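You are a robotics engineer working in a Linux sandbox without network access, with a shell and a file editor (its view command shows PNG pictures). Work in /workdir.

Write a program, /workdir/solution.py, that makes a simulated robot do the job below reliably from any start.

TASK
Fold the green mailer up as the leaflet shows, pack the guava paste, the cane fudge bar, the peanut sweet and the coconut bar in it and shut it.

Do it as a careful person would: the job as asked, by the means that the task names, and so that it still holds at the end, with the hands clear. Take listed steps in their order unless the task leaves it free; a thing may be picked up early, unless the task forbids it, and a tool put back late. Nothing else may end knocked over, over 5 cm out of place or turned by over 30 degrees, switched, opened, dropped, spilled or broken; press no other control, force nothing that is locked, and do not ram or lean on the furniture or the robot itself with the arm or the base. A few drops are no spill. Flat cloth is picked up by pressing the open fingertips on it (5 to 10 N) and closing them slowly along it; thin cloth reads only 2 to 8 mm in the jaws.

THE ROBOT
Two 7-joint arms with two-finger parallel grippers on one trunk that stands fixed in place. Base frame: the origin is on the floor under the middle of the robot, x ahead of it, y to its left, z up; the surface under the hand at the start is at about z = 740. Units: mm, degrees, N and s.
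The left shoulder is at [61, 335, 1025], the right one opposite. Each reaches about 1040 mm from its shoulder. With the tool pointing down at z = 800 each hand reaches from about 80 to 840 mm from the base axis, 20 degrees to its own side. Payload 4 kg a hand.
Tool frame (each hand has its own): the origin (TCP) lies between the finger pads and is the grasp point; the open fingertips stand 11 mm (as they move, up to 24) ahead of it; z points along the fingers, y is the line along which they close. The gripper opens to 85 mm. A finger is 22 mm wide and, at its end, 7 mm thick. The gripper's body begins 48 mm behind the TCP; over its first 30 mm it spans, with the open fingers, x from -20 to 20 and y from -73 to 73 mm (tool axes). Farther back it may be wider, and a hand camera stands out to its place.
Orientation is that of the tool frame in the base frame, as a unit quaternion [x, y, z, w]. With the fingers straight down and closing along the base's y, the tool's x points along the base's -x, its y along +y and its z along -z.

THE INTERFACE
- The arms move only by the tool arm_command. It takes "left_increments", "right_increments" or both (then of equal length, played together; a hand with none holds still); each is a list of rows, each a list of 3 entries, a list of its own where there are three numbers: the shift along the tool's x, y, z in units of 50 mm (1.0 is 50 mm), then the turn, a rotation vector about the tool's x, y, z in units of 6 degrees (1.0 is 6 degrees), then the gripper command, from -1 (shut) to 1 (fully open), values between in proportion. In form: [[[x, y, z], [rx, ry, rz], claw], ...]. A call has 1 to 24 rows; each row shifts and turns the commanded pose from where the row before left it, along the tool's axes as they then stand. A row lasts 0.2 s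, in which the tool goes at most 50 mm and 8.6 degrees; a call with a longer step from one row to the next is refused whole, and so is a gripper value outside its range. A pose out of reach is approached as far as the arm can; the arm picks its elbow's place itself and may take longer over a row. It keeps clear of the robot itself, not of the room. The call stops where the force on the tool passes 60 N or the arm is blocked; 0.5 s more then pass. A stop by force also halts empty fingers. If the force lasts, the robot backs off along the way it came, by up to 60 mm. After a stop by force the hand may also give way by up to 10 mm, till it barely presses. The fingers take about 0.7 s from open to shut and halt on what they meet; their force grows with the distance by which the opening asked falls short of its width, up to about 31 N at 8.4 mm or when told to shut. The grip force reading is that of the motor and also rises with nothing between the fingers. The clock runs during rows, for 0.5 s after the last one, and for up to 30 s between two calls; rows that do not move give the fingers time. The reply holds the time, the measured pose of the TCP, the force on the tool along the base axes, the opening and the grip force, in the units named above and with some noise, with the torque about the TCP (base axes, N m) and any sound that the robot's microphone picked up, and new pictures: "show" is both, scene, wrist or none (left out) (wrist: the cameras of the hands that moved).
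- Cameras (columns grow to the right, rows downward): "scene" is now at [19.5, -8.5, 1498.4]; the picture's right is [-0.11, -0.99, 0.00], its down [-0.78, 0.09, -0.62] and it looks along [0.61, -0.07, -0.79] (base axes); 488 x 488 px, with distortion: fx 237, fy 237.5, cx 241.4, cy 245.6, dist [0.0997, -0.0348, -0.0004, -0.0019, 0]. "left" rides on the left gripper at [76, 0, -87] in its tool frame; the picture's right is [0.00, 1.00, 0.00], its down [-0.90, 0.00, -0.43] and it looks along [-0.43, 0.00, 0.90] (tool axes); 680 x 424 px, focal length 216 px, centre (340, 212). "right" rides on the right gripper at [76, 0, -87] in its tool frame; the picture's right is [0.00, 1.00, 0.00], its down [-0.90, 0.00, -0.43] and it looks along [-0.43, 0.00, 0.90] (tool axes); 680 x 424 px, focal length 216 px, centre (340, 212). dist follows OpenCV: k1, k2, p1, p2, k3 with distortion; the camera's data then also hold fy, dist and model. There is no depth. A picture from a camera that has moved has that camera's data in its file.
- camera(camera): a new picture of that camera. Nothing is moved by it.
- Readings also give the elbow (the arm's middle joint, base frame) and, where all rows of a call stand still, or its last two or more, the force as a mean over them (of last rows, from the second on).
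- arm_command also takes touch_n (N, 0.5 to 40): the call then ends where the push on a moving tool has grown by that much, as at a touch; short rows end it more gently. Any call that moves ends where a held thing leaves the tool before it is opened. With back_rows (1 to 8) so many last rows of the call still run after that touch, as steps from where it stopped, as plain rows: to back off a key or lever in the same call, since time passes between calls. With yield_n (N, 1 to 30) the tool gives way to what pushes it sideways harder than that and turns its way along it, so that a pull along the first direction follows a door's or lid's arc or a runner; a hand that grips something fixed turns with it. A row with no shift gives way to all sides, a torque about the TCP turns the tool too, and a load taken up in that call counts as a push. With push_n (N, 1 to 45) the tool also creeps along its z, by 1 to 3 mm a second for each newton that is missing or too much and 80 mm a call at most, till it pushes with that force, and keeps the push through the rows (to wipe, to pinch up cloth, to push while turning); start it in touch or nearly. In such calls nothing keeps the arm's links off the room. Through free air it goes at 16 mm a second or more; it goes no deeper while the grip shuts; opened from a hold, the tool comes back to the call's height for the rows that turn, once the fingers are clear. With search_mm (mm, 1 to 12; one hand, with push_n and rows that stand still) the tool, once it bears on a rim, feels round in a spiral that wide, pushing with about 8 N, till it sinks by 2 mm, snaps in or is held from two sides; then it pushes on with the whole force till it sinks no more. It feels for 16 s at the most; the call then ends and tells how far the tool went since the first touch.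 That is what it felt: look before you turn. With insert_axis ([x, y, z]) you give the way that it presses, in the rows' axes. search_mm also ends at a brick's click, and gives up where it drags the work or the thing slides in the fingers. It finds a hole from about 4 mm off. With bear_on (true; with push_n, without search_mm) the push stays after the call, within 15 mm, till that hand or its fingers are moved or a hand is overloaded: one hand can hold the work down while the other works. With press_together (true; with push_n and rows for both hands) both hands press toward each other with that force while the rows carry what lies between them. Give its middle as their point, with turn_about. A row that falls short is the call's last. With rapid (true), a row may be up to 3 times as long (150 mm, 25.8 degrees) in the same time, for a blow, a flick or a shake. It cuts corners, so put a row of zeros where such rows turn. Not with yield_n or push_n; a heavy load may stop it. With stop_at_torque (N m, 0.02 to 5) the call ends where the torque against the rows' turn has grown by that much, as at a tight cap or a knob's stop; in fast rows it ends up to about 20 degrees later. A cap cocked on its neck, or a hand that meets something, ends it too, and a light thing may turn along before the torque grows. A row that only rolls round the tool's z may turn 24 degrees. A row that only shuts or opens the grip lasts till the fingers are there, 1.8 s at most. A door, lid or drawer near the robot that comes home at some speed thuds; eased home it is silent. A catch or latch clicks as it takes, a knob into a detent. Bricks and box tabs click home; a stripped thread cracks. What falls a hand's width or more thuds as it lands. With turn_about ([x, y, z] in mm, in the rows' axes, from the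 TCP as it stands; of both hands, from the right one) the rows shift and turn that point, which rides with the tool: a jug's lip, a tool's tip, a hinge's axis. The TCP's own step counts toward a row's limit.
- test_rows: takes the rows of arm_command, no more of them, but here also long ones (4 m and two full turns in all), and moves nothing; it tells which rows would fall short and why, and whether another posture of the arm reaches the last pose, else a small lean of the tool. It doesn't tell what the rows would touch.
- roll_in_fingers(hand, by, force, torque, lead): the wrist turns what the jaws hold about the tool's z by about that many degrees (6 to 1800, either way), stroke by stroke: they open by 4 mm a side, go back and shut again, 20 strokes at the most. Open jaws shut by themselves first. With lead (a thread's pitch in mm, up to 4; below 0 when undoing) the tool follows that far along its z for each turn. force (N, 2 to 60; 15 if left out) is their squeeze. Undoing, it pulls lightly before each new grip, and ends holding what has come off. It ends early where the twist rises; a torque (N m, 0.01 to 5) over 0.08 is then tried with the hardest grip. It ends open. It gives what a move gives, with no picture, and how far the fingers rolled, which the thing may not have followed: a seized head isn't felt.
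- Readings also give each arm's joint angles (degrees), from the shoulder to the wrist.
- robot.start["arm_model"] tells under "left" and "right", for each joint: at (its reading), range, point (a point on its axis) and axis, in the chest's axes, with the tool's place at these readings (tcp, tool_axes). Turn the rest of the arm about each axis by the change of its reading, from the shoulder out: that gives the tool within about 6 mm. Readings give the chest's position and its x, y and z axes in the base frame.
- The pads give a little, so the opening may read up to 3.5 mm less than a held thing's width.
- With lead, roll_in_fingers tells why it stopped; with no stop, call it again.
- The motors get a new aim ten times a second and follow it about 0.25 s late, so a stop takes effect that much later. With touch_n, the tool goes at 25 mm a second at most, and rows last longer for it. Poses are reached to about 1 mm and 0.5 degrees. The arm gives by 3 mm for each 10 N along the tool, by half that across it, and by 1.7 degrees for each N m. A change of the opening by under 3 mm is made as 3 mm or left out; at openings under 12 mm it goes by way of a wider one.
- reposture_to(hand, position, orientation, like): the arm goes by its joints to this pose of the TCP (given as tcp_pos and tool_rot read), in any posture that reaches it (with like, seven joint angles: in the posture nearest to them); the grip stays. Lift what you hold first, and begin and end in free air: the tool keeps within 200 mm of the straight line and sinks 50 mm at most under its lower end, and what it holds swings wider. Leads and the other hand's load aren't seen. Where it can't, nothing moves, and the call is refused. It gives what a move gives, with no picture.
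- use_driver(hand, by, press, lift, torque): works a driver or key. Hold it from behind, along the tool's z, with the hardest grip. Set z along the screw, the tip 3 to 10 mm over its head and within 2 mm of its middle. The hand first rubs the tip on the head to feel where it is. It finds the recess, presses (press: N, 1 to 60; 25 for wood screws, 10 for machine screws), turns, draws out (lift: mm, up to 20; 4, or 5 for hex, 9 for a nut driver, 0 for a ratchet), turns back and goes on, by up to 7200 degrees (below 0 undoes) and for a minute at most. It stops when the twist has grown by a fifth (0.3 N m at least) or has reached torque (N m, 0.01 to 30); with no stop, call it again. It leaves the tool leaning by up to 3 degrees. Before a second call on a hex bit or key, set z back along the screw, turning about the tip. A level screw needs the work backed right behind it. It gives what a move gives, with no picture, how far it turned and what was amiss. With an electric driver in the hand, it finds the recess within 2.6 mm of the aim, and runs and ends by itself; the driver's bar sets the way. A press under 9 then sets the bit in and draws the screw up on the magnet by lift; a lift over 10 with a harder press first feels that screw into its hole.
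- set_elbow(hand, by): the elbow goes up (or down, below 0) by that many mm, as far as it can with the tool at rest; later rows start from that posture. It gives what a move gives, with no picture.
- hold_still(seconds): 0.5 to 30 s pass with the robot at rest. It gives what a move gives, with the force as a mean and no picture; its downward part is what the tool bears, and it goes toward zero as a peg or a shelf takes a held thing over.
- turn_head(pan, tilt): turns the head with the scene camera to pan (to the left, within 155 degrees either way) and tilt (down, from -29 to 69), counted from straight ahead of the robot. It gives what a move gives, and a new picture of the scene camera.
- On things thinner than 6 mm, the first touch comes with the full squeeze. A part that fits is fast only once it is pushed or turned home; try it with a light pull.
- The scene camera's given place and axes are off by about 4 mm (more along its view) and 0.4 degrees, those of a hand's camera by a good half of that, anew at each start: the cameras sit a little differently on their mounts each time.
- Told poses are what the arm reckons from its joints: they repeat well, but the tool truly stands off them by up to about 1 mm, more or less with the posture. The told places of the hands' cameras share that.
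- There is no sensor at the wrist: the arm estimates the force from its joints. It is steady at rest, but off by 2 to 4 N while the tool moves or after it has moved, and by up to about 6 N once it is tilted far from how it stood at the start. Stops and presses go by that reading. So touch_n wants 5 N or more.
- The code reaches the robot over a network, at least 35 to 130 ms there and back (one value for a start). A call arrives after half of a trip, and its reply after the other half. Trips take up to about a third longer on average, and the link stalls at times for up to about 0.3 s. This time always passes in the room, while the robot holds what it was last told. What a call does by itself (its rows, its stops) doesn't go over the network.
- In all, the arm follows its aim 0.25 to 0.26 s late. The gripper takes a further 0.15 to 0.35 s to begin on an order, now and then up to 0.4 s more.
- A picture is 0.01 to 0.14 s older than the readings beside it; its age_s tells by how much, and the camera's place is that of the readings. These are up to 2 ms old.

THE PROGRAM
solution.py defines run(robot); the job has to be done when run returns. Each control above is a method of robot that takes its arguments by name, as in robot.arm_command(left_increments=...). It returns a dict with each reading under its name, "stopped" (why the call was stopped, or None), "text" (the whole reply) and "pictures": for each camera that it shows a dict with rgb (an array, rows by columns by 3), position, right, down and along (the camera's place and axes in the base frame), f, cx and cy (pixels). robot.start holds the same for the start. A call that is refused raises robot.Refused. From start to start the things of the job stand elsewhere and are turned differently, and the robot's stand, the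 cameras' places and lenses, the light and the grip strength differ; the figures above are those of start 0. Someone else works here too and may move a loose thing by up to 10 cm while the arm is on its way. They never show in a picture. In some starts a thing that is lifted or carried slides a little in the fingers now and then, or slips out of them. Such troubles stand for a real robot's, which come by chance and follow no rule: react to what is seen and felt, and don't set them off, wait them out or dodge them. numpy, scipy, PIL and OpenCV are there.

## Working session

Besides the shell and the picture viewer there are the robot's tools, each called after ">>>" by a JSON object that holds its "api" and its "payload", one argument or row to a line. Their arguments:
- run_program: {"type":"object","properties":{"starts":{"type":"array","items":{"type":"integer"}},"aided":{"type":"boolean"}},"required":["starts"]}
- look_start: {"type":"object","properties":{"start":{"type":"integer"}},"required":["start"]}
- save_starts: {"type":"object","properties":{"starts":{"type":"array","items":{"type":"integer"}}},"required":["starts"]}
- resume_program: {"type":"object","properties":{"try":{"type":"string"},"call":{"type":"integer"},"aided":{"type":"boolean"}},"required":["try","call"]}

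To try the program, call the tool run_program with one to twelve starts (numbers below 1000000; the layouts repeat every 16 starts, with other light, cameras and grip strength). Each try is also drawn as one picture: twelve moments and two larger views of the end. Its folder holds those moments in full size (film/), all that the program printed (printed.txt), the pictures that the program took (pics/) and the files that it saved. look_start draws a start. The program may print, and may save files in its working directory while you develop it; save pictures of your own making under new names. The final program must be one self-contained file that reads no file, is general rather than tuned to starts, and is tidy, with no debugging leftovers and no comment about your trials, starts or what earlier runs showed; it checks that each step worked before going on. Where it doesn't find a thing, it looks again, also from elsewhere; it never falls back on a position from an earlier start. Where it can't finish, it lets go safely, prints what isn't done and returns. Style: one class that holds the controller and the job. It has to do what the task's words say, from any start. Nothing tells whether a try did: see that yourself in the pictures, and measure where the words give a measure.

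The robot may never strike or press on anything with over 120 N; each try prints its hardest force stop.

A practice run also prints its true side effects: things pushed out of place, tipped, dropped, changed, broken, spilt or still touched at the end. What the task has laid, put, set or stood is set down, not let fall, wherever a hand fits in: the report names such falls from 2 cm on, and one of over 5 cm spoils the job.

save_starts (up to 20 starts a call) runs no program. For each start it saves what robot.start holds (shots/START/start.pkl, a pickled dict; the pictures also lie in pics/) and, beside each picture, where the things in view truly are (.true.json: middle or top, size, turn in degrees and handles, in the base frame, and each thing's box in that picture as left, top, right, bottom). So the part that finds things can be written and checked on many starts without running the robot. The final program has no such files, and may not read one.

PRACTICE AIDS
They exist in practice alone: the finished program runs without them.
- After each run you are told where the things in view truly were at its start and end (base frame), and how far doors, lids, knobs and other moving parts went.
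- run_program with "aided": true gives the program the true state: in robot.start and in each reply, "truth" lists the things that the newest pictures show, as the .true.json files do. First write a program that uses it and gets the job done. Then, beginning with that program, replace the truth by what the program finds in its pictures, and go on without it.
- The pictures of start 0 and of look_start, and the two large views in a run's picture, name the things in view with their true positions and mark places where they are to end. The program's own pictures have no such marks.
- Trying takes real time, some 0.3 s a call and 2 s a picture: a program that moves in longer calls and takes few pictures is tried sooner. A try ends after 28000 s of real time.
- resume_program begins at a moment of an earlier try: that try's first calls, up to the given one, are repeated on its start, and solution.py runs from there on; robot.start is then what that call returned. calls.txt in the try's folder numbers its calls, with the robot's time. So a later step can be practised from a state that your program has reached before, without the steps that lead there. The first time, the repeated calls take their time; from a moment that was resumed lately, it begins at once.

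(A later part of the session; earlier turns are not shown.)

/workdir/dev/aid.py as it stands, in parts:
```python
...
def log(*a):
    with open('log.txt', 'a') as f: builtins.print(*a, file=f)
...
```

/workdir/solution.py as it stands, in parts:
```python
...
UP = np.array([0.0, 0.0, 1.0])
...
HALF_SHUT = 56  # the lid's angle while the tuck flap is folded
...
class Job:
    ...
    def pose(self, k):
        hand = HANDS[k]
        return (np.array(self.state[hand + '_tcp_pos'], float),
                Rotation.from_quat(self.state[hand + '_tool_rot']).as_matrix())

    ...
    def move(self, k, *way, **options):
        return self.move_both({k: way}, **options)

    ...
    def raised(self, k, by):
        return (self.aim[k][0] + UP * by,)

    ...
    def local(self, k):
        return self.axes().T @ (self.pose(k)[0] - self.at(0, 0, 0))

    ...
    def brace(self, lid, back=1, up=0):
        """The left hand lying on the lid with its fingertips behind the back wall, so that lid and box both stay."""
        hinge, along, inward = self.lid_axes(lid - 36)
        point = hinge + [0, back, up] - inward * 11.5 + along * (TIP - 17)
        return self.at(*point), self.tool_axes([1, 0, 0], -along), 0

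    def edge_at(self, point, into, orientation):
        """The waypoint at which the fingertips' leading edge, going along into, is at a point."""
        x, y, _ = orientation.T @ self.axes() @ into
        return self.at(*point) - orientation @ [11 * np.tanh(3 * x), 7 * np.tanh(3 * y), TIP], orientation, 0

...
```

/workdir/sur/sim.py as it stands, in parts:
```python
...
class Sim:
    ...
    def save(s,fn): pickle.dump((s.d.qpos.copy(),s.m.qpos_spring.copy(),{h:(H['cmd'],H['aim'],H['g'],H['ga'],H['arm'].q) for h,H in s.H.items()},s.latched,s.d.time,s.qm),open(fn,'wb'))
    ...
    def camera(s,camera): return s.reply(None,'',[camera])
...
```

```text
truly, at the start (base frame, mm): green mailer middle [631.0, -127.0, 741.0], turned 7.0 degrees; guava paste middle [753.0, 183.0, 750.0], turned -165.0 degrees; green mailer inside top [630.0, -123.0, 743.0], turned 7.0 degrees; cane fudge bar middle [512.0, 288.0, 750.0], turned -14.0 degrees; peanut sweet middle [563.0, -464.0, 749.0], turned 140.0 degrees; coconut bar middle [684.0, -409.0, 749.0], turned 142.0 degrees; green mailer left front ear middle [529.0, -223.0, 741.0], turned to -0.0 degrees (shut 90.0, open 0.0); green mailer front wall middle [642.0, -209.0, 741.0], turned to 0.0 degrees (shut 90.0, open 0.0); green mailer left wall top middle [477.0, -147.0, 741.0], turned to 0.0 degrees (shut 90.0, open 0.0); green mailer left outer wall middle [510.0, -143.0, 741.0], turned to -0.0 degrees (shut 90.0, open 0.0); green mailer left inner wall middle [446.0, -151.0, 741.0], turned to 0.0 degrees (shut 90.0, open 0.0); green mailer left lid wing middle [507.0, 23.0, 741.0], turned to 0.0 degrees (shut 90.0, open 0.0); green mailer tuck flap middle [599.0, 113.0, 741.0], turned to -0.0 degrees (shut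 90.0, open 0.0); green mailer right front ear middle [754.0, -193.0, 741.0], turned to -0.0 degrees (shut 90.0, open 0.0); green mailer lid middle [610.0, 36.0, 741.0], turned to -0.0 degrees (shut 90.0, open 0.0); green mailer left back ear middle [508.0, -61.0, 741.0], turned to 0.0 degrees (shut 90.0, open 0.0)
truly, at the end (base frame, mm): green mailer right wall top middle [596.0, -90.0, 799.0], turned to 91.6 degrees (shut 90.0, open 0.0); green mailer left wall top middle [590.0, 90.0, 800.0], turned to 87.0 degrees (shut 90.0, open 0.0); green mailer right outer wall middle [597.0, -94.0, 771.0], turned to 89.5 degrees (shut 90.0, open 0.0); green mailer left outer wall middle [590.0, 93.0, 771.0], turned to 89.5 degrees (shut 90.0, open 0.0); green mailer right lid wing middle [597.0, -82.0, 776.0], turned to 88.9 degrees (shut 90.0, open 0.0); green mailer left lid wing middle [591.0, 82.0, 776.0], turned to 88.9 degrees (shut 90.0, open 0.0); green mailer right inner wall middle [596.0, -86.0, 771.0], turned to 87.7 degrees (shut 90.0, open 0.0); green mailer left inner wall middle [590.0, 86.0, 771.0], turned to 92.3 degrees (shut 90.0, open 0.0); green mailer lid middle [594.0, 0.0, 797.0], turned to 91.5 degrees (shut 90.0, open 0.0); green mailer back wall middle [647.0, 2.0, 771.0], turned to 91.0 degrees (shut 90.0, open 0.0); green mailer tuck flap middle [542.0, -2.0, 769.0], turned to 88.0 degrees (shut 90.0, open 0.0); green mailer front wall middle [539.0, -2.0, 770.0], turned to 89.3 degrees (shut 90.0, open 0.0); leaflet middle [959.0, -110.0, 873.0], turned -90.0 degrees
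truly, parts that move: green mailer left front ear turns from 90 (shut) to 0 (open) degrees: -0 at the start, -26.7 to 172 on the way, 89.5 at the end; green mailer front wall turns from 90 (shut) to 0 (open) degrees: 0 at the start, -3.1 to 145.9 on the way, 89.3 at the end; green mailer left wall top turns from 90 (shut) to 0 (open) degrees: 0 at the start, 0 to 95.7 on the way, 87 at the end; green mailer left outer wall turns from 90 (shut) to 0 (open) degrees: -0 at the start, -0 to 90.5 on the way, 89.5 at the end; green mailer left inner wall turns from 90 (shut) to 0 (open) degrees: 0 at the start, 0 to 108.8 on the way, 92.3 at the end; green mailer left lid wing turns from 90 (shut) to 0 (open) degrees: 0 at the start, -0.5 to 92.1 on the way, 88.9 at the end; green mailer tuck flap turns from 90 (shut) to 0 (open) degrees: -0 at the start, -0 to 112.7 on the way, 88 at the end; green mailer right front ear turns from 90 (shut) to 0 (open) degrees: -0 at the start, -26.7 to 171.9 on the way, 89.5 at the end
The mailer is folded, packed and shut.
```

```bash
cd /workdir; diff solution.py runs/034_start1003/solution.py && echo same; ls dev src tmp | head -120; cat mk.sh; cat dev/aid.py
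```

```text
same
dev:
aid.py
core.py
e1.py
e2.py
e3.py
e4.py
e5.py
e6.py
e7.py
e8.py
lib.py
lk.py
r1.py
r2.py
r3.py
r4.py
r5.py
r6.py
r7.py
r8.py
steps.py
tv.py
vis.py

src:
a_head.py
b_motion.py
c_vision.py
d_vision2.py
e_job.py

tmp:
a.png
all.png
b.png
f.png
f1.png
g1.py
ik1.py
keep10
m.png
m114.png
m_033_after.png
m_033_before.png
mont33.py
nr.py
o.py
o.txt
o0.txt
o1.txt
o10.txt
o11.txt
o12.txt
o13.txt
o14.txt
o15.txt
o2.txt
o3.txt
o4.txt
o5.txt
o6.txt
o7.txt
o8.txt
o9.txt
p.py
p2.py
p3.py
p4.py
p5.py
p6.py
r0.txt
r1.txt
rep.py
s_start0
s_start1
s_start10
s_start11
s_start12
s_start13
s_start14
s_start15
s_start2
s_start3
s_start4
s_start5
s_start6
s_start7
s_start8
s_start9
sim4_10.pkl
src_026
src_030
src_033
t1.py
t10.py
t11.py
t2.py
t20.py
t21.py
t22.py
t23.py
t24.py
t25.py
t26.py
t27.py
t3.py
t4.py
t5.py
t6.py
t7.py
t8.py
t9.py
tab.py
v_a.txt
v_c.txt
v_d.txt
v_e.txt
x42.png
x43.png
#!/bin/bash
cd /workdir; cat src/[a-e]_*.py "$@" > solution.py


# ======================================================================== development harness (not in the final program)
import os, sys, pickle, builtins, json, traceback
START = int(os.getcwd().split('start')[-1].split('_')[0])
def log(*a):
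    with open('log.txt', 'a') as f: builtins.print(*a, file=f)
def print(*a): log('!!', *a); builtins.print(*a)
def short(n): return n if isinstance(n, str) else 'LR'[n[1] > 0] + ''.join(w[:3] for w in n[0].split())
TRUE = {'front wall': 'front', 'back wall': 'back', 'lid': 'lid', 'tuck flap': 'tuck'}
for k_, h_ in HANDS.items():
    TRUE.update({f'{h_} front ear': ('front ear', k_), f'{h_} back ear': ('back ear', k_), f'{h_} outer wall': ('outer', k_), f'{h_} wall top': ('top', k_), f'{h_} inner wall': ('inner', k_), f'{h_} lid wing': ('wing', k_)})
class Spy:
    def __init__(s, robot): s.r = robot; s.start = robot.start; s.Refused = robot.Refused; s.n = 0; s.truth = {}
    def __getattr__(s, name):
        def call(**kw):
            out = getattr(s.r, name)(**kw); s.n += 1
            for t in out.get('truth') or []: s.truth[t['name']] = t
            if name != 'camera':
                for l in out['text'].split('\n'):
                    if l and not l.startswith(('left_', 'right_', 'time_s', 'chest', 'head', 'left joints', 'right joints')): log('    >>', l)
                with open('joints.txt', 'a') as f: builtins.print(json.dumps([s.job.where()] + [[out[h + '_tcp_pos'], out[h + '_tool_rot'], out[h + '_joint angles']] for h in ('left', 'right')]), file=f)
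            return out
        return call
class Dev(Job):
    KEEP = ('aim', 'grip', 'mount', 'mount_certainty', 'box', 'angles', 'sweets', 'packed', 'edge', 'clicks', 'table_views')
    def __init__(s, robot):
        spy = Spy(robot); spy.job = s; super().__init__(spy); s.sur = type(robot).__name__ == 'Sim'; s.raw = robot; s.nlook = 0; s.n0 = 0; s.first = 0; s.last = 99; s.shots = []
    def where(s):
        f = sys._getframe(1)
        while f and (f.f_code.co_name in ('call', 'where', 'move', 'move_both', 'wait', 'reposture', 'look', '<genexpr>', 'picture', 'watch', 'sight', 'travel', 'carry', '<listcomp>')): f = f.f_back
        return f'{f.f_code.co_name}:{f.f_lineno}'
    def move_both(s, ways, *a, **kw):
        try: return super().move_both(ways, *a, **kw)
        finally:
            L = s.state; o = []; f = lambda v: ','.join(f'{x:.0f}' for x in v); A = s.axes().T
            for k in ways:
                h = HANDS[k]; p, R = s.pose(k); e = A @ (p - s.aim[k][0]); F = A @ L[h + '_force']; an = np.linalg.norm(Rotation.from_matrix(R @ s.aim[k][1].T).as_rotvec(degrees=True))
                t = (f' e={f(e)} F={f(F)}' if np.abs(e).max() > 2.6 or np.abs(F).max() > 5.5 else '') + (f' a={an:.0f}' if an > 2.5 else '') + (f" w={L[h + '_gripper_width']}/{L[h + '_gripper_force']:.0f}N" if abs(s.width(k) - s.grip[k]) > 1.1 else '')
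                if t: o.append(h[0].upper() + t)
            log(f"[{s.where()}] {L['time_s']}", *o)
    def picture(s, camera):
        r = s.robot.camera(camera=camera); s.shots.append((camera, r['pictures'][camera])); return s.view(camera, r['pictures'][camera])
    def dump(s, tag, **more):
        if not s.sur: pickle.dump(dict(tag=tag, t=s.state['time_s'], shots=s.shots, truth=dict(s.robot.truth), mount=s.mount, after=(s.box, dict(s.angles)), **more), open(f'look{s.nlook:02}.pkl', 'wb'))
        s.nlook += 1; s.shots = []
    def compare(s, tag, check=()):
        T = s.robot.truth; b = T.get('green mailer'); o = [f'{s.box[0]:.1f},{s.box[1]:.1f},{s.box[2]:.1f}']
        if b: o.append(f"err {s.box[0] - b['centre'][0]:.1f},{s.box[1] - b['centre'][1]:.1f},{wrap(s.box[2] - b['yaw']):.1f}" + (f" tilt {b['tilt']}" if b['tilt'] > .5 else ''))
        for n, key in TRUE.items():
            t = T.get('green mailer ' + n); mine = s.angles[key]
            if t and (abs(t['now'] - mine) > (4 if isinstance(key, str) else 17) or key in check) or not t and not b and (key in check or key in ('front', 'back')): o.append(f"{short(key)}={mine:.0f}" + (f"/{t['now']:.0f}" if t else ''))
        if s.shots: o.append('gw %.2f,%.3f' % tuple(s.cover([s.view(*x) for x in s.shots], [s.box])[:, 0]))
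        log(f'  {tag}#{s.nlook}', *o)
    def look(s, *hands, check=()):
        s.robot.truth = {}; s.shots = []; before = (s.box, dict(s.angles))
        try: return super().look(*hands, check=check)
        finally: s.compare('look ' + s.where().split(':')[0], check); s.dump('look', before=before, check=check)
    def survey(s):
        try: super().survey()
        finally: s.compare('survey'); log('   edge', np.round(s.edge, 3) if s.edge is not None else None, *[np.round(m, 1).tolist() for m in s.mount.values()]); s.dump('survey')
    def sight(s, views, name, centre, span, floor=0.):
        best = max((s.spot(v, name, centre, span, floor) for v in views), key=lambda m: m[0]); t = s.robot.truth.get(name); p = best[1]
        if s.sur: return np.array([*t['centre'][:2], t['yaw']], float) if (np.abs(np.array(t['centre'][:2]) - centre) <= span).all() else None
        spot = s.spot; s.spot = lambda *a: best
        try: out = super().sight(views[:1], name, centre, span, floor)
        finally: del s.spot
        log(f'  sight#{s.nlook}', name[:5], f'{best[0]:.2f}', 'NONE' if out is None else '', '' if p is None else f'{p[0]:.0f},{p[1]:.0f},{p[2]:.0f}' + (f" err {p[0] - t['centre'][0]:.1f},{p[1] - t['centre'][1]:.1f},{wrap(p[2] - t['yaw'], 180):.0f} z{t['centre'][2]:.0f}" if t else ''))
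        if len(views) == 1: s.dump('sight', name=name, args=(centre, span, floor))
        return out
    def attempt(s, what, step):
        i = [w for w, _ in s.steps()].index(what)
        if i < s.first: return True
        if i > s.last: return False
        log(f"== step {i} {what} call {s.n0 + s.robot.n} t={s.state['time_s']}")
        pickle.dump(({k: getattr(s, k, None) for k in s.KEEP}, s.n0 + s.robot.n), open(f'step{i}.pkl', 'wb'))
        if s.sur: s.raw.save(f'sim{i}.pkl')
        ok = super().attempt(what, step)
        if s.sur: s.raw.snap(what[-22:])
        return ok
    def withdraw(s):
        log('   TRUE', *[f"{short(TRUE[t['name'][13:]])}={t['now']:.0f}" if 'now' in t else f"{t['name'][:5]}{t['centre']}{t['yaw']}" for c in CAMERAS for t in s.robot.camera(camera=c).get('truth') or [] if 'centre' in t or 'now' in t][:22])
        if GIVE_UP: raise SystemExit
        super().withdraw()
    def resume(s, folder, i):
        kept, s.n0 = pickle.load(open(f'/workdir/{folder}/step{i}.pkl', 'rb')); s.__dict__.update(kept); s.first = i
        log('resumed', [np.round(s.pose(k)[0] - s.aim[k][0], 1).tolist() for k in HANDS])
GIVE_UP = False
def run(robot):
    j = Dev(robot)
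    try: plan(j)
    except SystemExit: pass
    except Exception: log(traceback.format_exc()); raise
def plan(j): j.work()
```

View /workdir/runs/034_start1003/film.png

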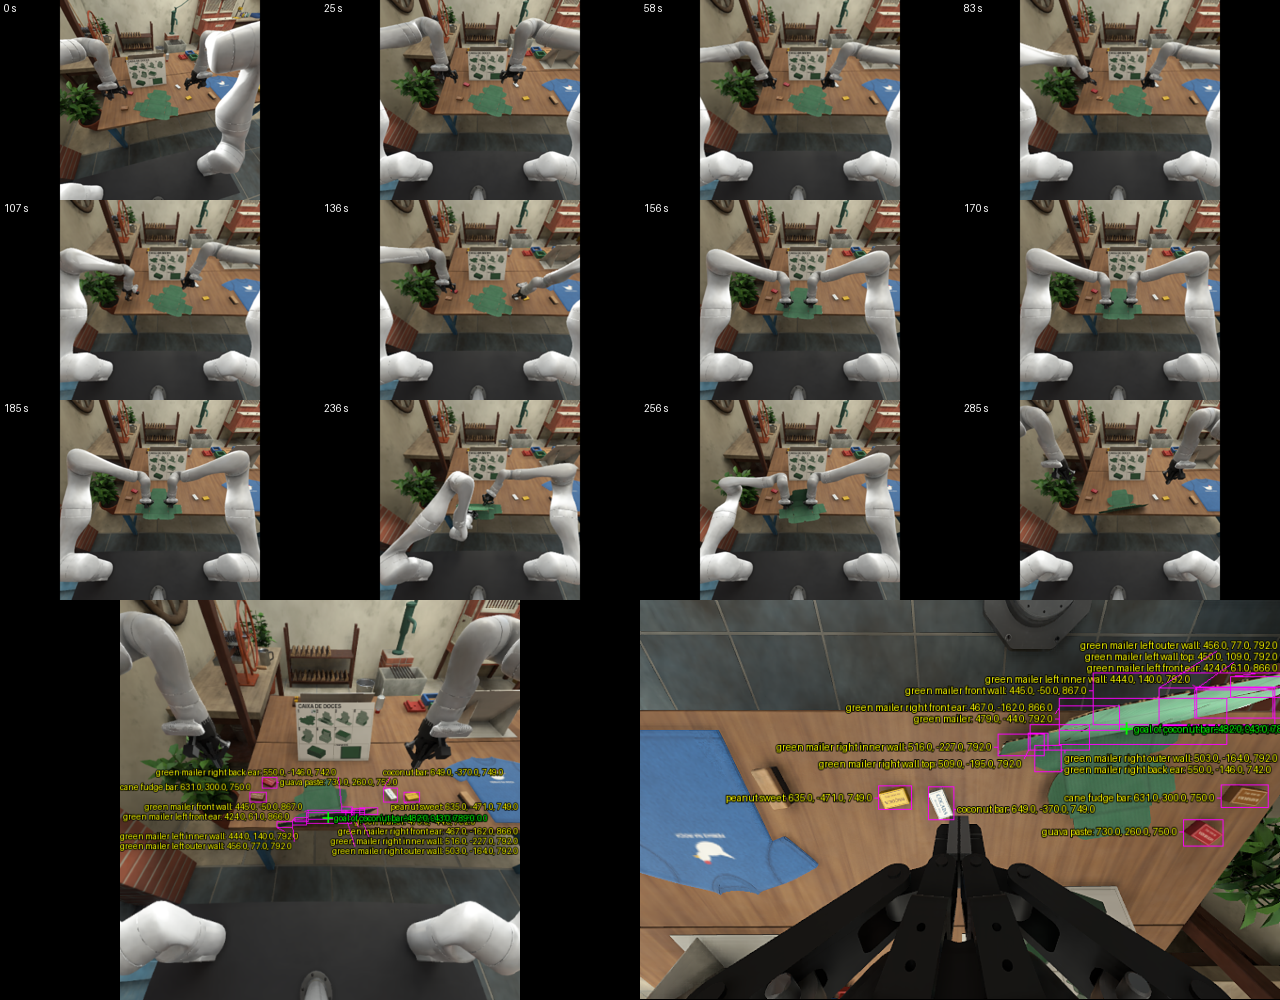

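```bash
cd /workdir; sed -n 140,198p runs/034_start1003/calls.txt | tr '\n' ';'; ls runs/034_start1003/pics/*.png | sed 's/.*\///' | tail -22| tr '\n' ' '; ls runs/034_start1003/film; cat > tmp/mp.py <<'E'
import sys
from PIL import Image, ImageDraw
d=sys.argv[1]; fs=sys.argv[2:]
n=2 if len(fs)<=4 else 3
W,H=(680,424) if n==2 else (544,340)
M=Image.new('RGB',(W*n,H*((len(fs)+n-1)//n)))
for i,f in enumerate(fs):
    p=f'runs/{d}/'+(f if '/' in f else 'pics/'+f)+'.png'
    im=Image.open(p).convert('RGB'); s=min(W/im.width,H/im.height); im=im.resize((int(im.width*s),int(im.height*s)),Image.LANCZOS)
    ImageDraw.Draw(im).text((5,5),f,fill=(255,255,0))
    M.paste(im,(W*(i%n),H*(i//n)))
M.save('tmp/m.png')
E
```

```text
140 196.5 s reposture_to;141 197.9 s reposture_to;142 199.7 s arm_command;143 199.7 s camera;144 199.8 s camera;145 199.9 s camera;146 203.9 s arm_command;147 205.8 s arm_command;148 207.0 s arm_command;149 208.2 s arm_command;150 211.1 s arm_command;151 212.3 s arm_command;152 214.5 s arm_command;153 216.4 s arm_command;154 219.8 s arm_command;155 236.4 s hold_still;156 239.5 s arm_command;157 243.1 s arm_command;158 243.1 s camera;159 243.2 s camera;160 245.5 s arm_command;161 248.6 s arm_command;162 251.3 s arm_command;163 251.3 s camera;164 251.4 s camera;165 251.5 s camera;166 253.0 s arm_command;167 253.1 s camera;168 253.2 s camera;169 253.2 s camera;170 255.2 s arm_command;171 256.4 s arm_command;172 256.4 s camera;173 256.5 s camera;174 256.6 s camera;175 258.9 s arm_command;176 260.5 s arm_command;177 260.6 s camera;178 260.6 s camera;179 260.7 s camera;180 263.7 s arm_command;181 264.9 s arm_command;182 265.0 s camera;183 265.0 s camera;184 265.1 s camera;185 267.6 s arm_command;186 269.3 s arm_command;187 271.8 s arm_command;188 272.6 s reposture_to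;189 274.3 s reposture_to;190 276.1 s arm_command;191 276.2 s camera;192 276.2 s camera;193 276.3 s camera;194 279.0 s arm_command;195 280.8 s arm_command;196 282.5 s arm_command;197 284.0 s reposture_to;198 285.3 s reposture_to;162_right.png 163_left.png 178_scene.png 179_right.png 183_scene.png 184_right.png 185_left.png 187_scene.png 188_right.png 189_left.png 192_scene.png 193_right.png 194_left.png 197_scene.png 198_right.png 199_left.png 202_scene.png 203_right.png 204_left.png 211_scene.png 212_right.png 213_left.png 00_0s.png
01_25s.png
02_58s.png
03_83s.png
04_107s.png
05_136s.png
06_156s.png
07_170s.png
08_185s.png
09_236s.png
10_256s.png
11_285s.png
```

```bash
cd /workdir; python3 tmp/mp.py 034_start1003 162_right 163_left film/09_236s 178_scene 179_right 183_scene 184_right 185_left 189_left
```

```text
(no output)
```

View /workdir/tmp/m.png

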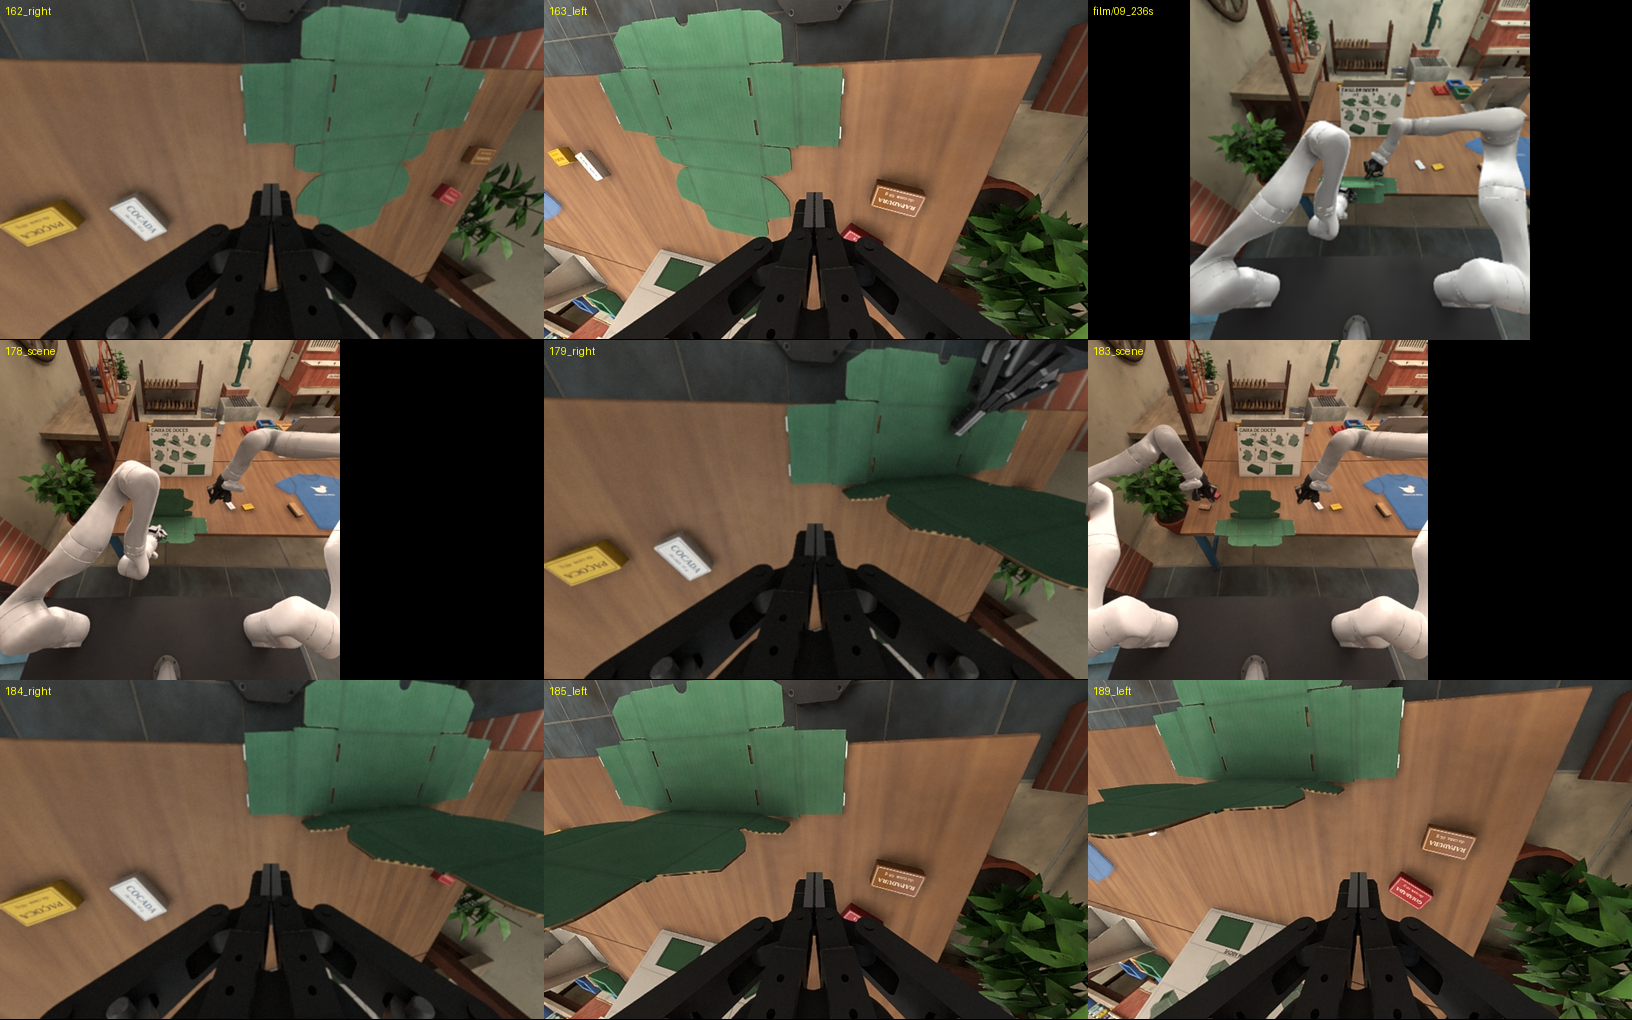

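```bash
cd /workdir; sed -n 298,445p solution.py; cat runs/034_start1003/pics/179_right.json
```

```text
            face += [(index, u, v, 0) for u in range(-209, 212, 22) for v in range(-99, 269, 22)
                     if cv2.pointPolygonTest(contour, (u, v), True) > 2]
        rim, face = np.array(rim), np.array(face, float)
        return (rim[:, 0].astype(int), rim[:, 1:4], rim[:, 4:]), (face[:, 0].astype(int), face[:, 1:])

    @staticmethod
    def fold(box, angles):
        """Turn and shift of each panel, for a box pose (x, y, yaw) and the creases' angles."""
        placed = {'base': (rot(UP, box[2]), np.array([box[0], box[1], TABLE + SKIN]))}
        for name, (parent, point, axis, _) in list(PANELS.items())[1:]:
            turn, shift = placed[parent]
            bend, point = rot([*axis, 0], angles[name]), np.array([*point, 0.0])
            placed[name] = turn @ bend, shift + turn @ (point - bend @ point)
        return [np.array(part) for part in zip(*placed.values())]

    def outline(self, folded, pick=slice(None)):
        """Points of the panels' outlines, and the outward normals there."""
        panel, point, normal = (part[pick] for part in self.rim)
        turn, shift = folded[0][panel], folded[1][panel]
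        return np.einsum('nij,nj->ni', turn, point + 0.5 * normal) + shift, np.einsum('nij,nj->ni', turn, normal)

    def silhouette(self, view, folded):
        pixels, depth = self.project(view, self.outline(folded)[0])
        mask = np.zeros(view['green'].shape, np.uint8)
        for index in range(len(PANELS)):
            corners = pixels[(self.rim[0] == index) & (depth > 10)]
            if len(corners) > 2:
                cv2.fillPoly(mask, [np.round(corners * 8).astype(np.int32)], 1, shift=3)
        return mask

    def match(self, view, folded, window):
        """Where the picture turns from green to wood, within window mm of the expected silhouette."""
        points, normals = self.outline(folded)
        pixels, depth = self.project(view, points)
        along = np.cross(folded[0][self.rim[0]][:, :, 2], normals)
        across = (self.project(view, points + along)[0] - pixels) @ [[0, 1], [-1, 0]]
        across /= np.linalg.norm(across, axis=1)[:, None] + 1e-9
        across *= np.sign(np.sum(across * (self.project(view, points + normals)[0] - pixels), 1))[:, None]
        covered = self.read(self.silhouette(view, folded), pixels[:, None] + across[:, None] * [[-2.5], [2], [4]])
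        pick = np.flatnonzero((depth > 40) & (covered[:, 0] > 0) & (covered[:, 1:].max(1) == 0))
        if not len(pick):
            return pick, pixels[pick], across[pick], depth[pick]
        pixels, across, scale = pixels[pick], across[pick], depth[pick] / view['focal'][0]
        offsets = np.arange(-30, 30.1, 0.5)
        line = pixels[:, None] + across[:, None] * offsets[:, None]
        inside = np.float32([[0, 1, 1, 1, 1, 0, 0, 0, 0, 0, 0, 0, 0]]) / 4
        contrast = self.read(view['contrast'], line)
        step = cv2.filter2D(contrast, -1, np.float32([[1, 2, 3, 3, 2, 0, -2, -3, -3, -2, -1]]) / 11)
        clear = ((cv2.filter2D(self.read(view['green'], line), -1, inside) > 0.6)
                 & (cv2.filter2D(self.read(view['wood'], line), -1, inside[:, ::-1]) > 0.6))
        far = np.abs(offsets) / np.clip(window / scale, 2, 26)[:, None]
        peak = (step >= np.roll(step, 1, 1)) & (step > np.roll(step, -1, 1))
        score = step * (clear & peak & (far < 1)) * (1 - 0.5 * far)
        rows = np.flatnonzero(score.max(1) > 8)
        best = score.argmax(1)[rows]
        before, at, after = (step[rows, best + i] for i in (-1, 0, 1))
        offset = offsets[best] + 0.25 * (before - after) / (before - 2 * at + after)
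        return pick[rows], pixels[rows] + across[rows] * offset[:, None], across[rows], scale[rows]

    def fit(self, views, loose=(), calibrate=False):
        """Fit the box pose and the loose creases to the green outline. Returns how uncertain the pose is left (mm).

        To calibrate is to fit the cameras' mounts as well, adding to what earlier pictures told of them.
        """
        cameras = CAMERAS if calibrate else ()
        spread = np.r_[10, 10, 5, [6] * len(loose), np.repeat([MOUNT_SPREAD[camera] for camera in cameras], 3)]
        prior = np.r_[self.box, [self.angles[name] for name in loose],
                      np.ravel([self.mount[camera] for camera in cameras])]
        known = block_diag(np.eye(3 + len(loose)), *[self.mount_certainty] * calibrate)

        def unpack(x):
            mounts = dict(zip(cameras, x[3 + len(loose):].reshape(-1, 6)))
            return x[:3], {**self.angles, **dict(zip(loose, x[3:]))}, {**self.mount, **mounts}

        def misses(x):
            box, angles, mounts = unpack(x)
            folded, parts = self.fold(box, angles), []
            for view, (pick, seen, across, scale) in zip(views, matches):
                pixels = self.project(view, self.outline(folded, pick)[0], mounts[view['camera']])[0]
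                parts.append(np.sum((pixels - seen) * across, 1) * scale / np.hypot(0.6, 0.4 * scale))
            return np.concatenate(parts)

        x = prior.copy()
        for window in (14, 8, 5, 3):
            box, angles, self.mount = unpack(x)
            matches = [self.match(view, self.fold(box, angles), window) for view in views]
            miss = misses(x)
            slope = np.array([(misses(x + 0.01 * spread * unit) - miss) / 0.01 for unit in np.eye(len(x))]).T
            change = np.zeros(len(x))
            for softness in np.geomspace(window, window / 3, 6):
                weight = 0.25 / (1 + ((miss + slope @ change) / softness) ** 2) ** 2
                normal = slope.T @ (slope * weight[:, None]) + known
                change = -np.linalg.solve(normal, slope.T @ (weight * miss) + known @ ((x - prior) / spread))
            x += change * spread
        self.box, self.angles, self.mount = unpack(x)
        variance = np.linalg.inv(normal)
        if calibrate:
            self.mount_certainty = np.linalg.inv(variance[-18:, -18:])
        return np.max(np.sqrt(np.diag(variance))[:3] * spread[:3] * [1, 1, 2])

    def cover(self, views, boxes):
        """For each box pose, the shares of the card's area that the views show as green and as wood."""
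        turn, shift = self.fold(np.zeros(3), self.angles)
        panel, point = self.face
        u, v, z = (np.einsum('nij,nj->ni', turn[panel], point) + shift[panel]).T
        x, y, yaw = np.asarray(boxes).T[:, :, None]
        x, y = x + u * cosd(yaw) - v * sind(yaw), y + u * sind(yaw) + v * cosd(yaw)
        points = np.stack(np.broadcast_arrays(x, y, z), -1)
        shares = np.zeros((2, len(points)))
        for view in views:
            pixels, depth = self.project(view, points)
            pixels[depth < 10] = -9
            shares += [self.read(view[layer], pixels).mean(1) for layer in ('green', 'wood')]
        return shares / len(views)

    def search(self, views, span, turn):
        """Coarse to fine search for the box pose, within span mm and turn degrees of the one believed."""
        for shift_step, turn_step in ((span / 6, min(8, turn / 3)), (span / 24, 2.5), (2.5, 1)):
            shifts = np.arange(-span, span + 0.1, shift_step)
            grid = np.stack(np.meshgrid(shifts, shifts, np.arange(-turn, turn + 0.1, turn_step)), -1).reshape(-1, 3)
            green, wood = self.cover(views, self.box + grid)
            self.box = self.box + grid[np.argmax(green - wood - 1e-5 * np.abs(grid).sum(1))]
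            span, turn = shift_step * 1.25, turn_step * 1.25

    def likeliest(self, views, name, candidates):
        """The angle of a crease as believed, unless one of the candidates explains the pictures clearly better."""
        values = []
        for view in views:
            pixel_area = (np.linalg.norm(view['place'] - self.at(0, 0, 30)) / view['focal'][0]) ** 2
            value = 1.4 * view['green'] - 0.6 * view['wood'] - 0.4
            values.append(value * min(pixel_area, 3))
        candidates, scores = [self.angles[name], *candidates], []
        for angle in candidates:
            folded = self.fold(self.box, {**self.angles, name: angle})
            scores.append(sum(value[self.silhouette(view, folded) > 0].sum() for view, value in zip(views, values)))
        scores[0] += 400
        return candidates[int(np.argmax(scores))]

    def look(self, *hands, check=()):
        """Find the mailer anew with the head's and these hands' cameras, and measure the creases to check."""
        views = [self.picture(camera) for camera in ('scene', *(HANDS[k] for k in hands))]
        loose = [name for name, angle in self.angles.items() if name in ('front', 'back', 'lid') and angle > 20]
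        if self.angles['back'] > 20:
            loose = list(dict.fromkeys([*loose, 'lid', ('wing', 1), ('wing', -1)]))
        start, fits = (self.box, self.angles), []
        for turn in (0, 40, 180):
            self.box, self.angles = start[0], dict(start[1])
            if turn:
{"position": [481.4, -243.6, 981.5], "right": [0.0099, 0.9654, 0.2608], "down": [0.9011, -0.1217, 0.4162], "along": [0.4335, 0.231, -0.871], "f": 215.5, "cx": 340.0, "cy": 212.0, "age_s": 0.024}
```

```bash
cd /workdir; sed -n 205,254p runs/034_start1007/calls.txt | tr '\n' ';'; ls runs/034_start1007/pics/*.png | sed 's/.*\///' | tail -14| tr '\n' ' '; ls runs/034_start1007/film | tr '\n' ' '; for s in 1004 1005; do echo; ls runs/034_start$s/pics/*.png | sed 's/.*\///' | tail -12| tr '\n' ' '; ls runs/034_start$s/film | tr '\n' ' '; done
```

```text
205 328.0 s arm_command;206 328.8 s arm_command;207 330.7 s arm_command;208 331.9 s arm_command;209 331.9 s camera;210 331.9 s camera;211 333.7 s arm_command;212 334.6 s arm_command;213 335.4 s arm_command;214 335.4 s camera;215 335.5 s camera;216 337.6 s arm_command;217 339.4 s arm_command;218 343.3 s arm_command;219 344.9 s arm_command;220 347.2 s arm_command;221 348.2 s arm_command;222 349.8 s arm_command;223 351.5 s arm_command;224 353.3 s arm_command;225 354.9 s arm_command;226 356.4 s hold_still;227 358.0 s hold_still;228 359.5 s hold_still;229 361.1 s hold_still;230 362.6 s hold_still;231 364.1 s hold_still;232 366.7 s arm_command;233 368.4 s arm_command;234 370.9 s arm_command;235 381.9 s reposture_to;236 392.0 s reposture_to;237 393.7 s arm_command;238 393.8 s camera;239 393.9 s camera;240 393.9 s camera;241 396.7 s arm_command;242 398.4 s arm_command;243 399.7 s arm_command;244 400.9 s reposture_to;245 402.1 s reposture_to;246 403.9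 s arm_command;247 403.9 s camera;248 404.0 s camera;249 404.0 s camera;250 406.6 s arm_command;251 408.3 s arm_command;252 409.7 s arm_command;253 410.9 s reposture_to;254 412.1 s reposture_to;194_scene.png 195_left.png 208_scene.png 209_left.png 235_scene.png 236_right.png 240_scene.png 241_right.png 266_scene.png 267_right.png 268_left.png 275_scene.png 276_right.png 277_left.png 00_0s.png 01_21s.png 02_54s.png 03_91s.png 04_109s.png 05_132s.png 06_179s.png 07_231s.png 08_281s.png 09_335s.png 10_382s.png 11_412s.png 
482_left.png 485_right.png 487_right.png 492_scene.png 493_left.png 501_right.png 504_scene.png 505_right.png 506_left.png 544_scene.png 545_right.png 546_left.png 00_0s.png 01_62s.png 02_115s.png 03_163s.png 04_266s.png 05_335s.png 06_380s.png 07_482s.png 08_562s.png 09_634s.png 10_724s.png 11_767s.png 
356_left.png 359_right.png 361_right.png 366_scene.png 367_left.png 375_right.png 378_scene.png 379_right.png 380_left.png 418_scene.png 419_right.png 420_left.png 00_0s.png 01_39s.png 02_82s.png 03_104s.png 04_156s.png 05_227s.png 06_307s.png 07_370s.png 08_424s.png 09_475s.png 10_545s.png 11_632s.png 
```

```bash
cd /workdir; python3 tmp/mp.py 034_start1007 235_scene 236_right 241_right film/09_335s film/10_382s 266_scene
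```

```text
(no output)
```

View /workdir/tmp/m.png

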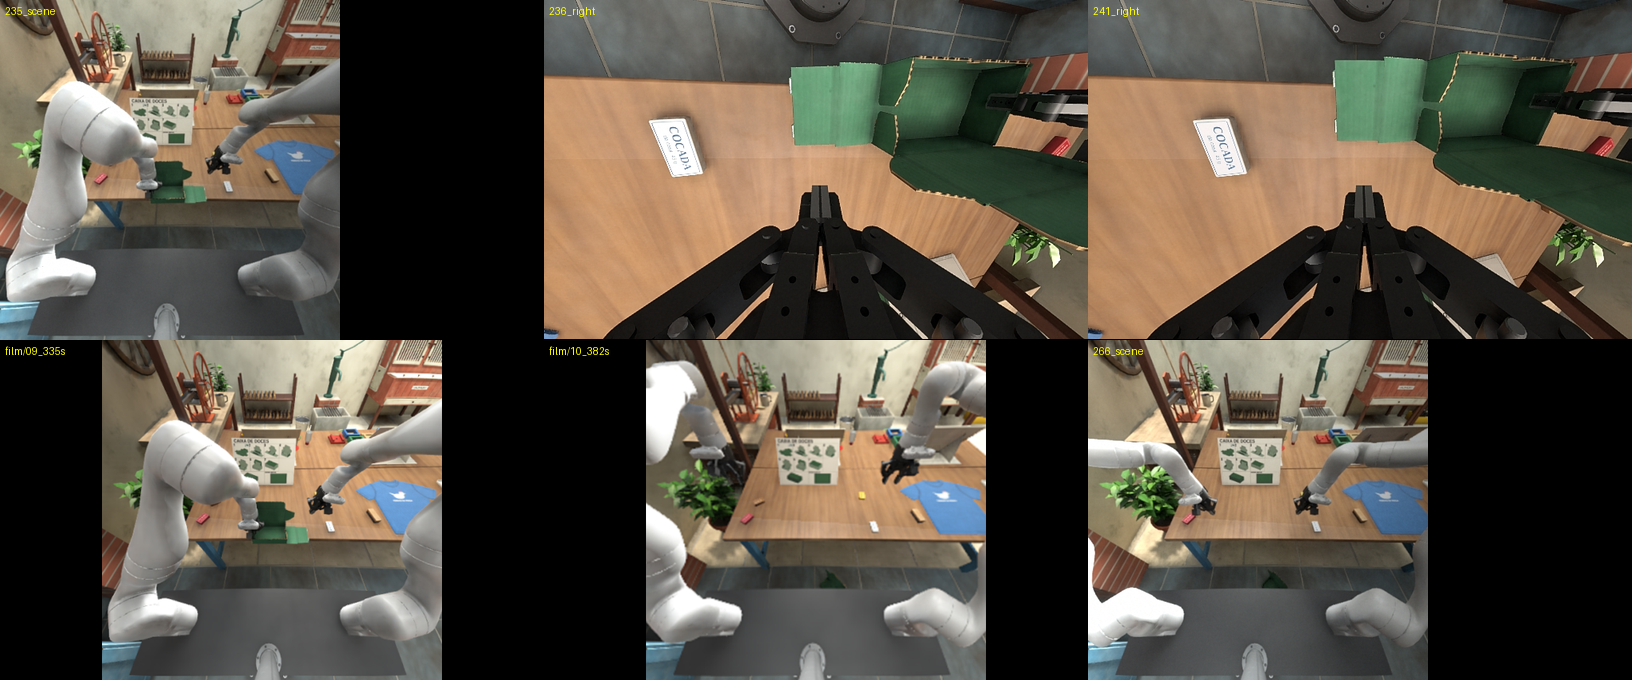

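```bash
cd /workdir; python3 - <<'E'
from PIL import Image, ImageDraw
L=[('034_start1004','505_right'),('034_start1004','545_right'),('034_start1004','546_left'),('034_start1005','379_right'),('034_start1005','419_right'),('034_start1005','420_left')]
M=Image.new('RGB',(560*3,480*2))
for i,(d,f) in enumerate(L):
    im=Image.open(f'runs/{d}/pics/{f}.png').convert('RGB')
    im=im.crop((380,30,660,270) if 'right' in f else (20,30,300,270)).resize((560,480),Image.LANCZOS)
    ImageDraw.Draw(im).text((5,5),d+f,fill=(255,255,0)); M.paste(im,(560*(i%3),480*(i//3)))
M.save('tmp/m.png')
E
tail -48 runs/034_start1005/calls.txt | tr '\n' ';'; echo; tail -48 runs/034_start1006/calls.txt | tr '\n' ';'
```

```text
343 507.5 s arm_command;344 508.6 s arm_command;345 510.4 s arm_command;346 511.7 s arm_command;347 511.8 s camera;348 514.4 s arm_command;349 516.5 s arm_command;350 516.5 s camera;351 516.6 s camera;352 516.6 s camera;353 518.3 s arm_command;354 524.3 s reposture_to;355 530.3 s reposture_to;356 532.1 s arm_command;357 535.4 s arm_command;358 539.2 s arm_command;359 543.5 s arm_command;360 545.3 s arm_command;361 546.4 s arm_command;362 550.5 s arm_command;363 553.9 s arm_command;364 555.6 s arm_command;365 556.8 s arm_command;366 563.7 s arm_command;367 566.0 s arm_command;368 571.3 s arm_command;369 576.7 s arm_command;370 578.2 s arm_command;371 582.0 s arm_command;372 583.7 s arm_command;373 584.6 s arm_command;374 588.5 s arm_command;375 591.9 s arm_command;376 593.0 s arm_command;377 594.4 s arm_command;378 596.7 s arm_command;379 598.7 s arm_command;380 600.8 s arm_command;381 603.8 s arm_command;382 604.9 s arm_command;383 608.0 s arm_command;384 622.0 s reposture_to;385 627.0 s reposture_to;386 629.1 s arm_command;387 629.1 s camera;388 629.2 s camera;389 629.2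 s camera;390 631.5 s arm_command;
328 533.7 s arm_command;329 535.5 s arm_command;330 537.1 s arm_command;331 538.5 s arm_command;332 538.5 s camera;333 541.1 s arm_command;334 543.2 s arm_command;335 543.3 s camera;336 543.3 s camera;337 543.4 s camera;338 545.9 s arm_command;339 552.6 s reposture_to;340 558.6 s reposture_to;341 561.0 s arm_command;342 564.9 s arm_command;343 568.6 s arm_command;344 573.0 s arm_command;345 574.7 s arm_command;346 576.0 s arm_command;347 580.2 s arm_command;348 583.9 s arm_command;349 585.7 s arm_command;350 586.8 s arm_command;351 592.8 s arm_command;352 594.3 s arm_command;353 599.7 s arm_command;354 605.1 s arm_command;355 606.6 s arm_command;356 610.4 s arm_command;357 612.1 s arm_command;358 613.1 s arm_command;359 616.8 s arm_command;360 620.1 s arm_command;361 621.5 s arm_command;362 623.6 s arm_command;363 625.7 s arm_command;364 627.7 s arm_command;365 629.0 s arm_command;366 632.0 s arm_command;367 633.1 s arm_command;368 636.2 s arm_command;369 649.4 s reposture_to;370 654.7 s reposture_to;371 657.4 s arm_command;372 657.4 s camera;373 657.5 s camera;374 657.6 s camera;375 659.2 s arm_command;
```

View /workdir/tmp/m.png

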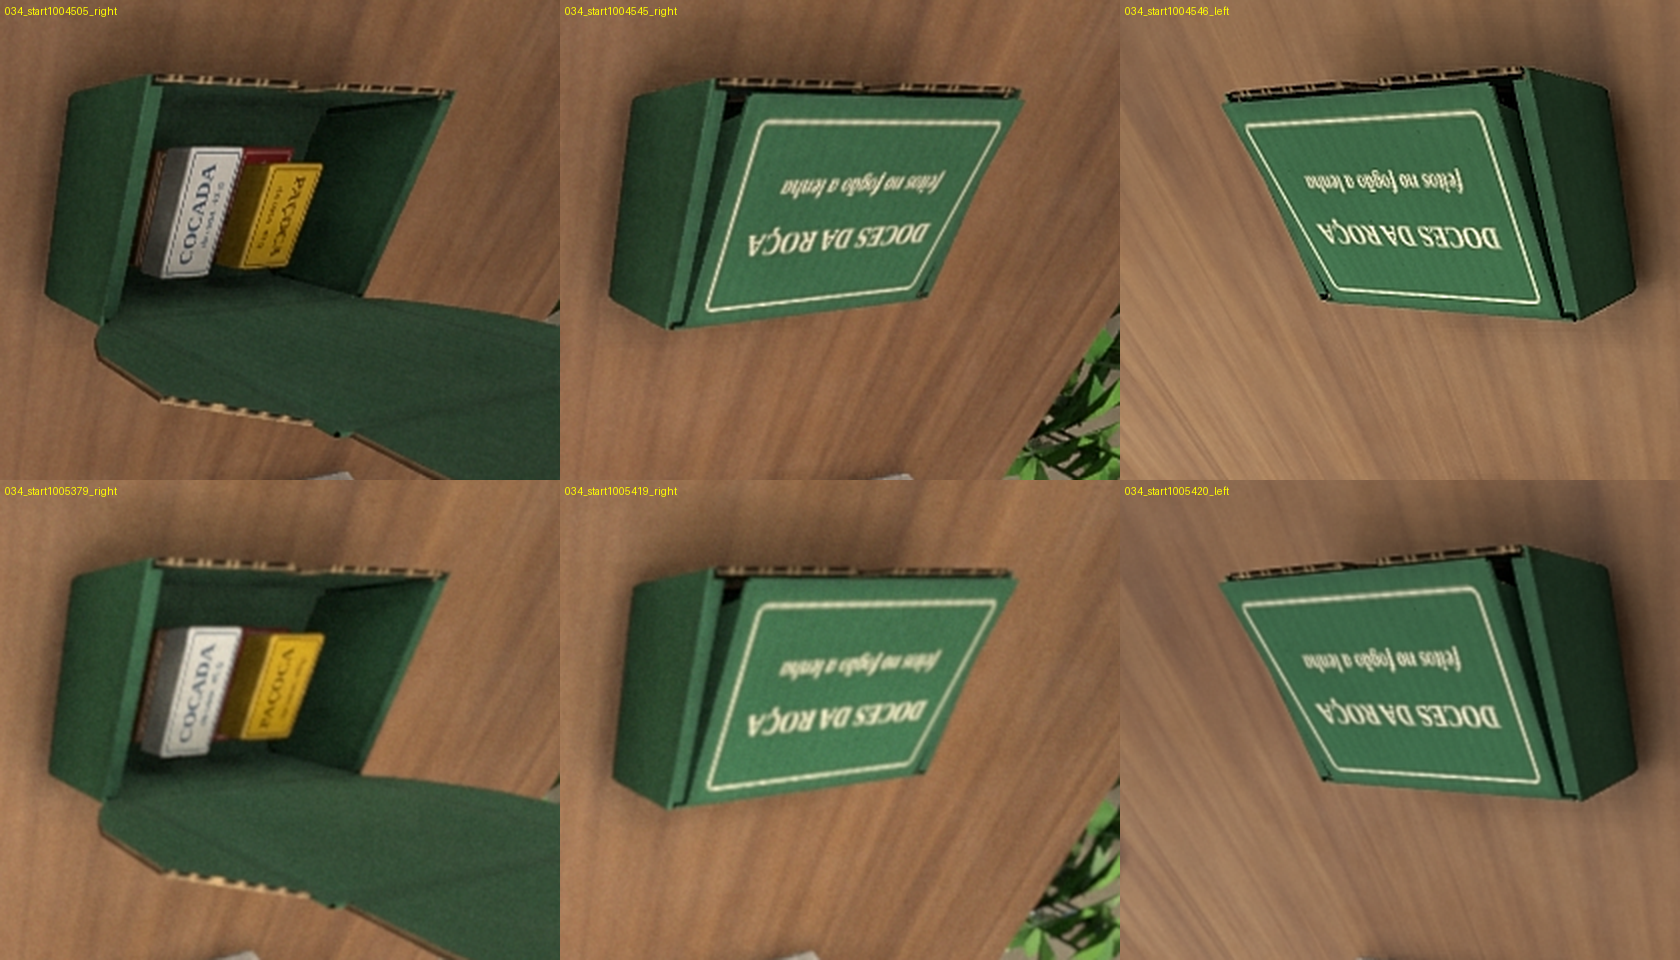

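```bash
cd /workdir; cp solution.py tmp/solution_034.py; cat > tmp/p.py <<'E'
def tr(j):
    T={}
    for c in ('scene','right'):
        for t in j.robot.camera(camera=c).get('truth') or []: T[t['name']]=t
    return ' '.join(f"{n[13:]}={t['now']:.1f}" for n,t in T.items() if n[13:] in ('lid','back wall','tuck flap','front wall'))+(' box '+str(T['green mailer']['centre']) if 'green mailer' in T else '')
def plan(j):
    j.box=np.array([590.,0,-90]); j.grip={1:0,-1:0}
    p,R=j.pose(-1); log(np.round(j.local(-1),1), np.round(j.edge_at((0,-44,85),-UP,j.brace(HALF_SHUT)[1])[0]-p,1), tr(j))
    for dh in range(5,46,5):
        j.move(-1,(p-UP*dh,),step=5,rest=2)
        log('h',85-dh,'tcp',np.round(j.pose(-1)[0]-p,1),'F',j.state['left_force'],tr(j))
        if abs(j.state['left_force'][2])>45: break
    j.move(-1,j.raised(-1,60)); log(tr(j))
E
./mk.sh dev/aid.py tmp/p.py
```

```text
(no output)
```

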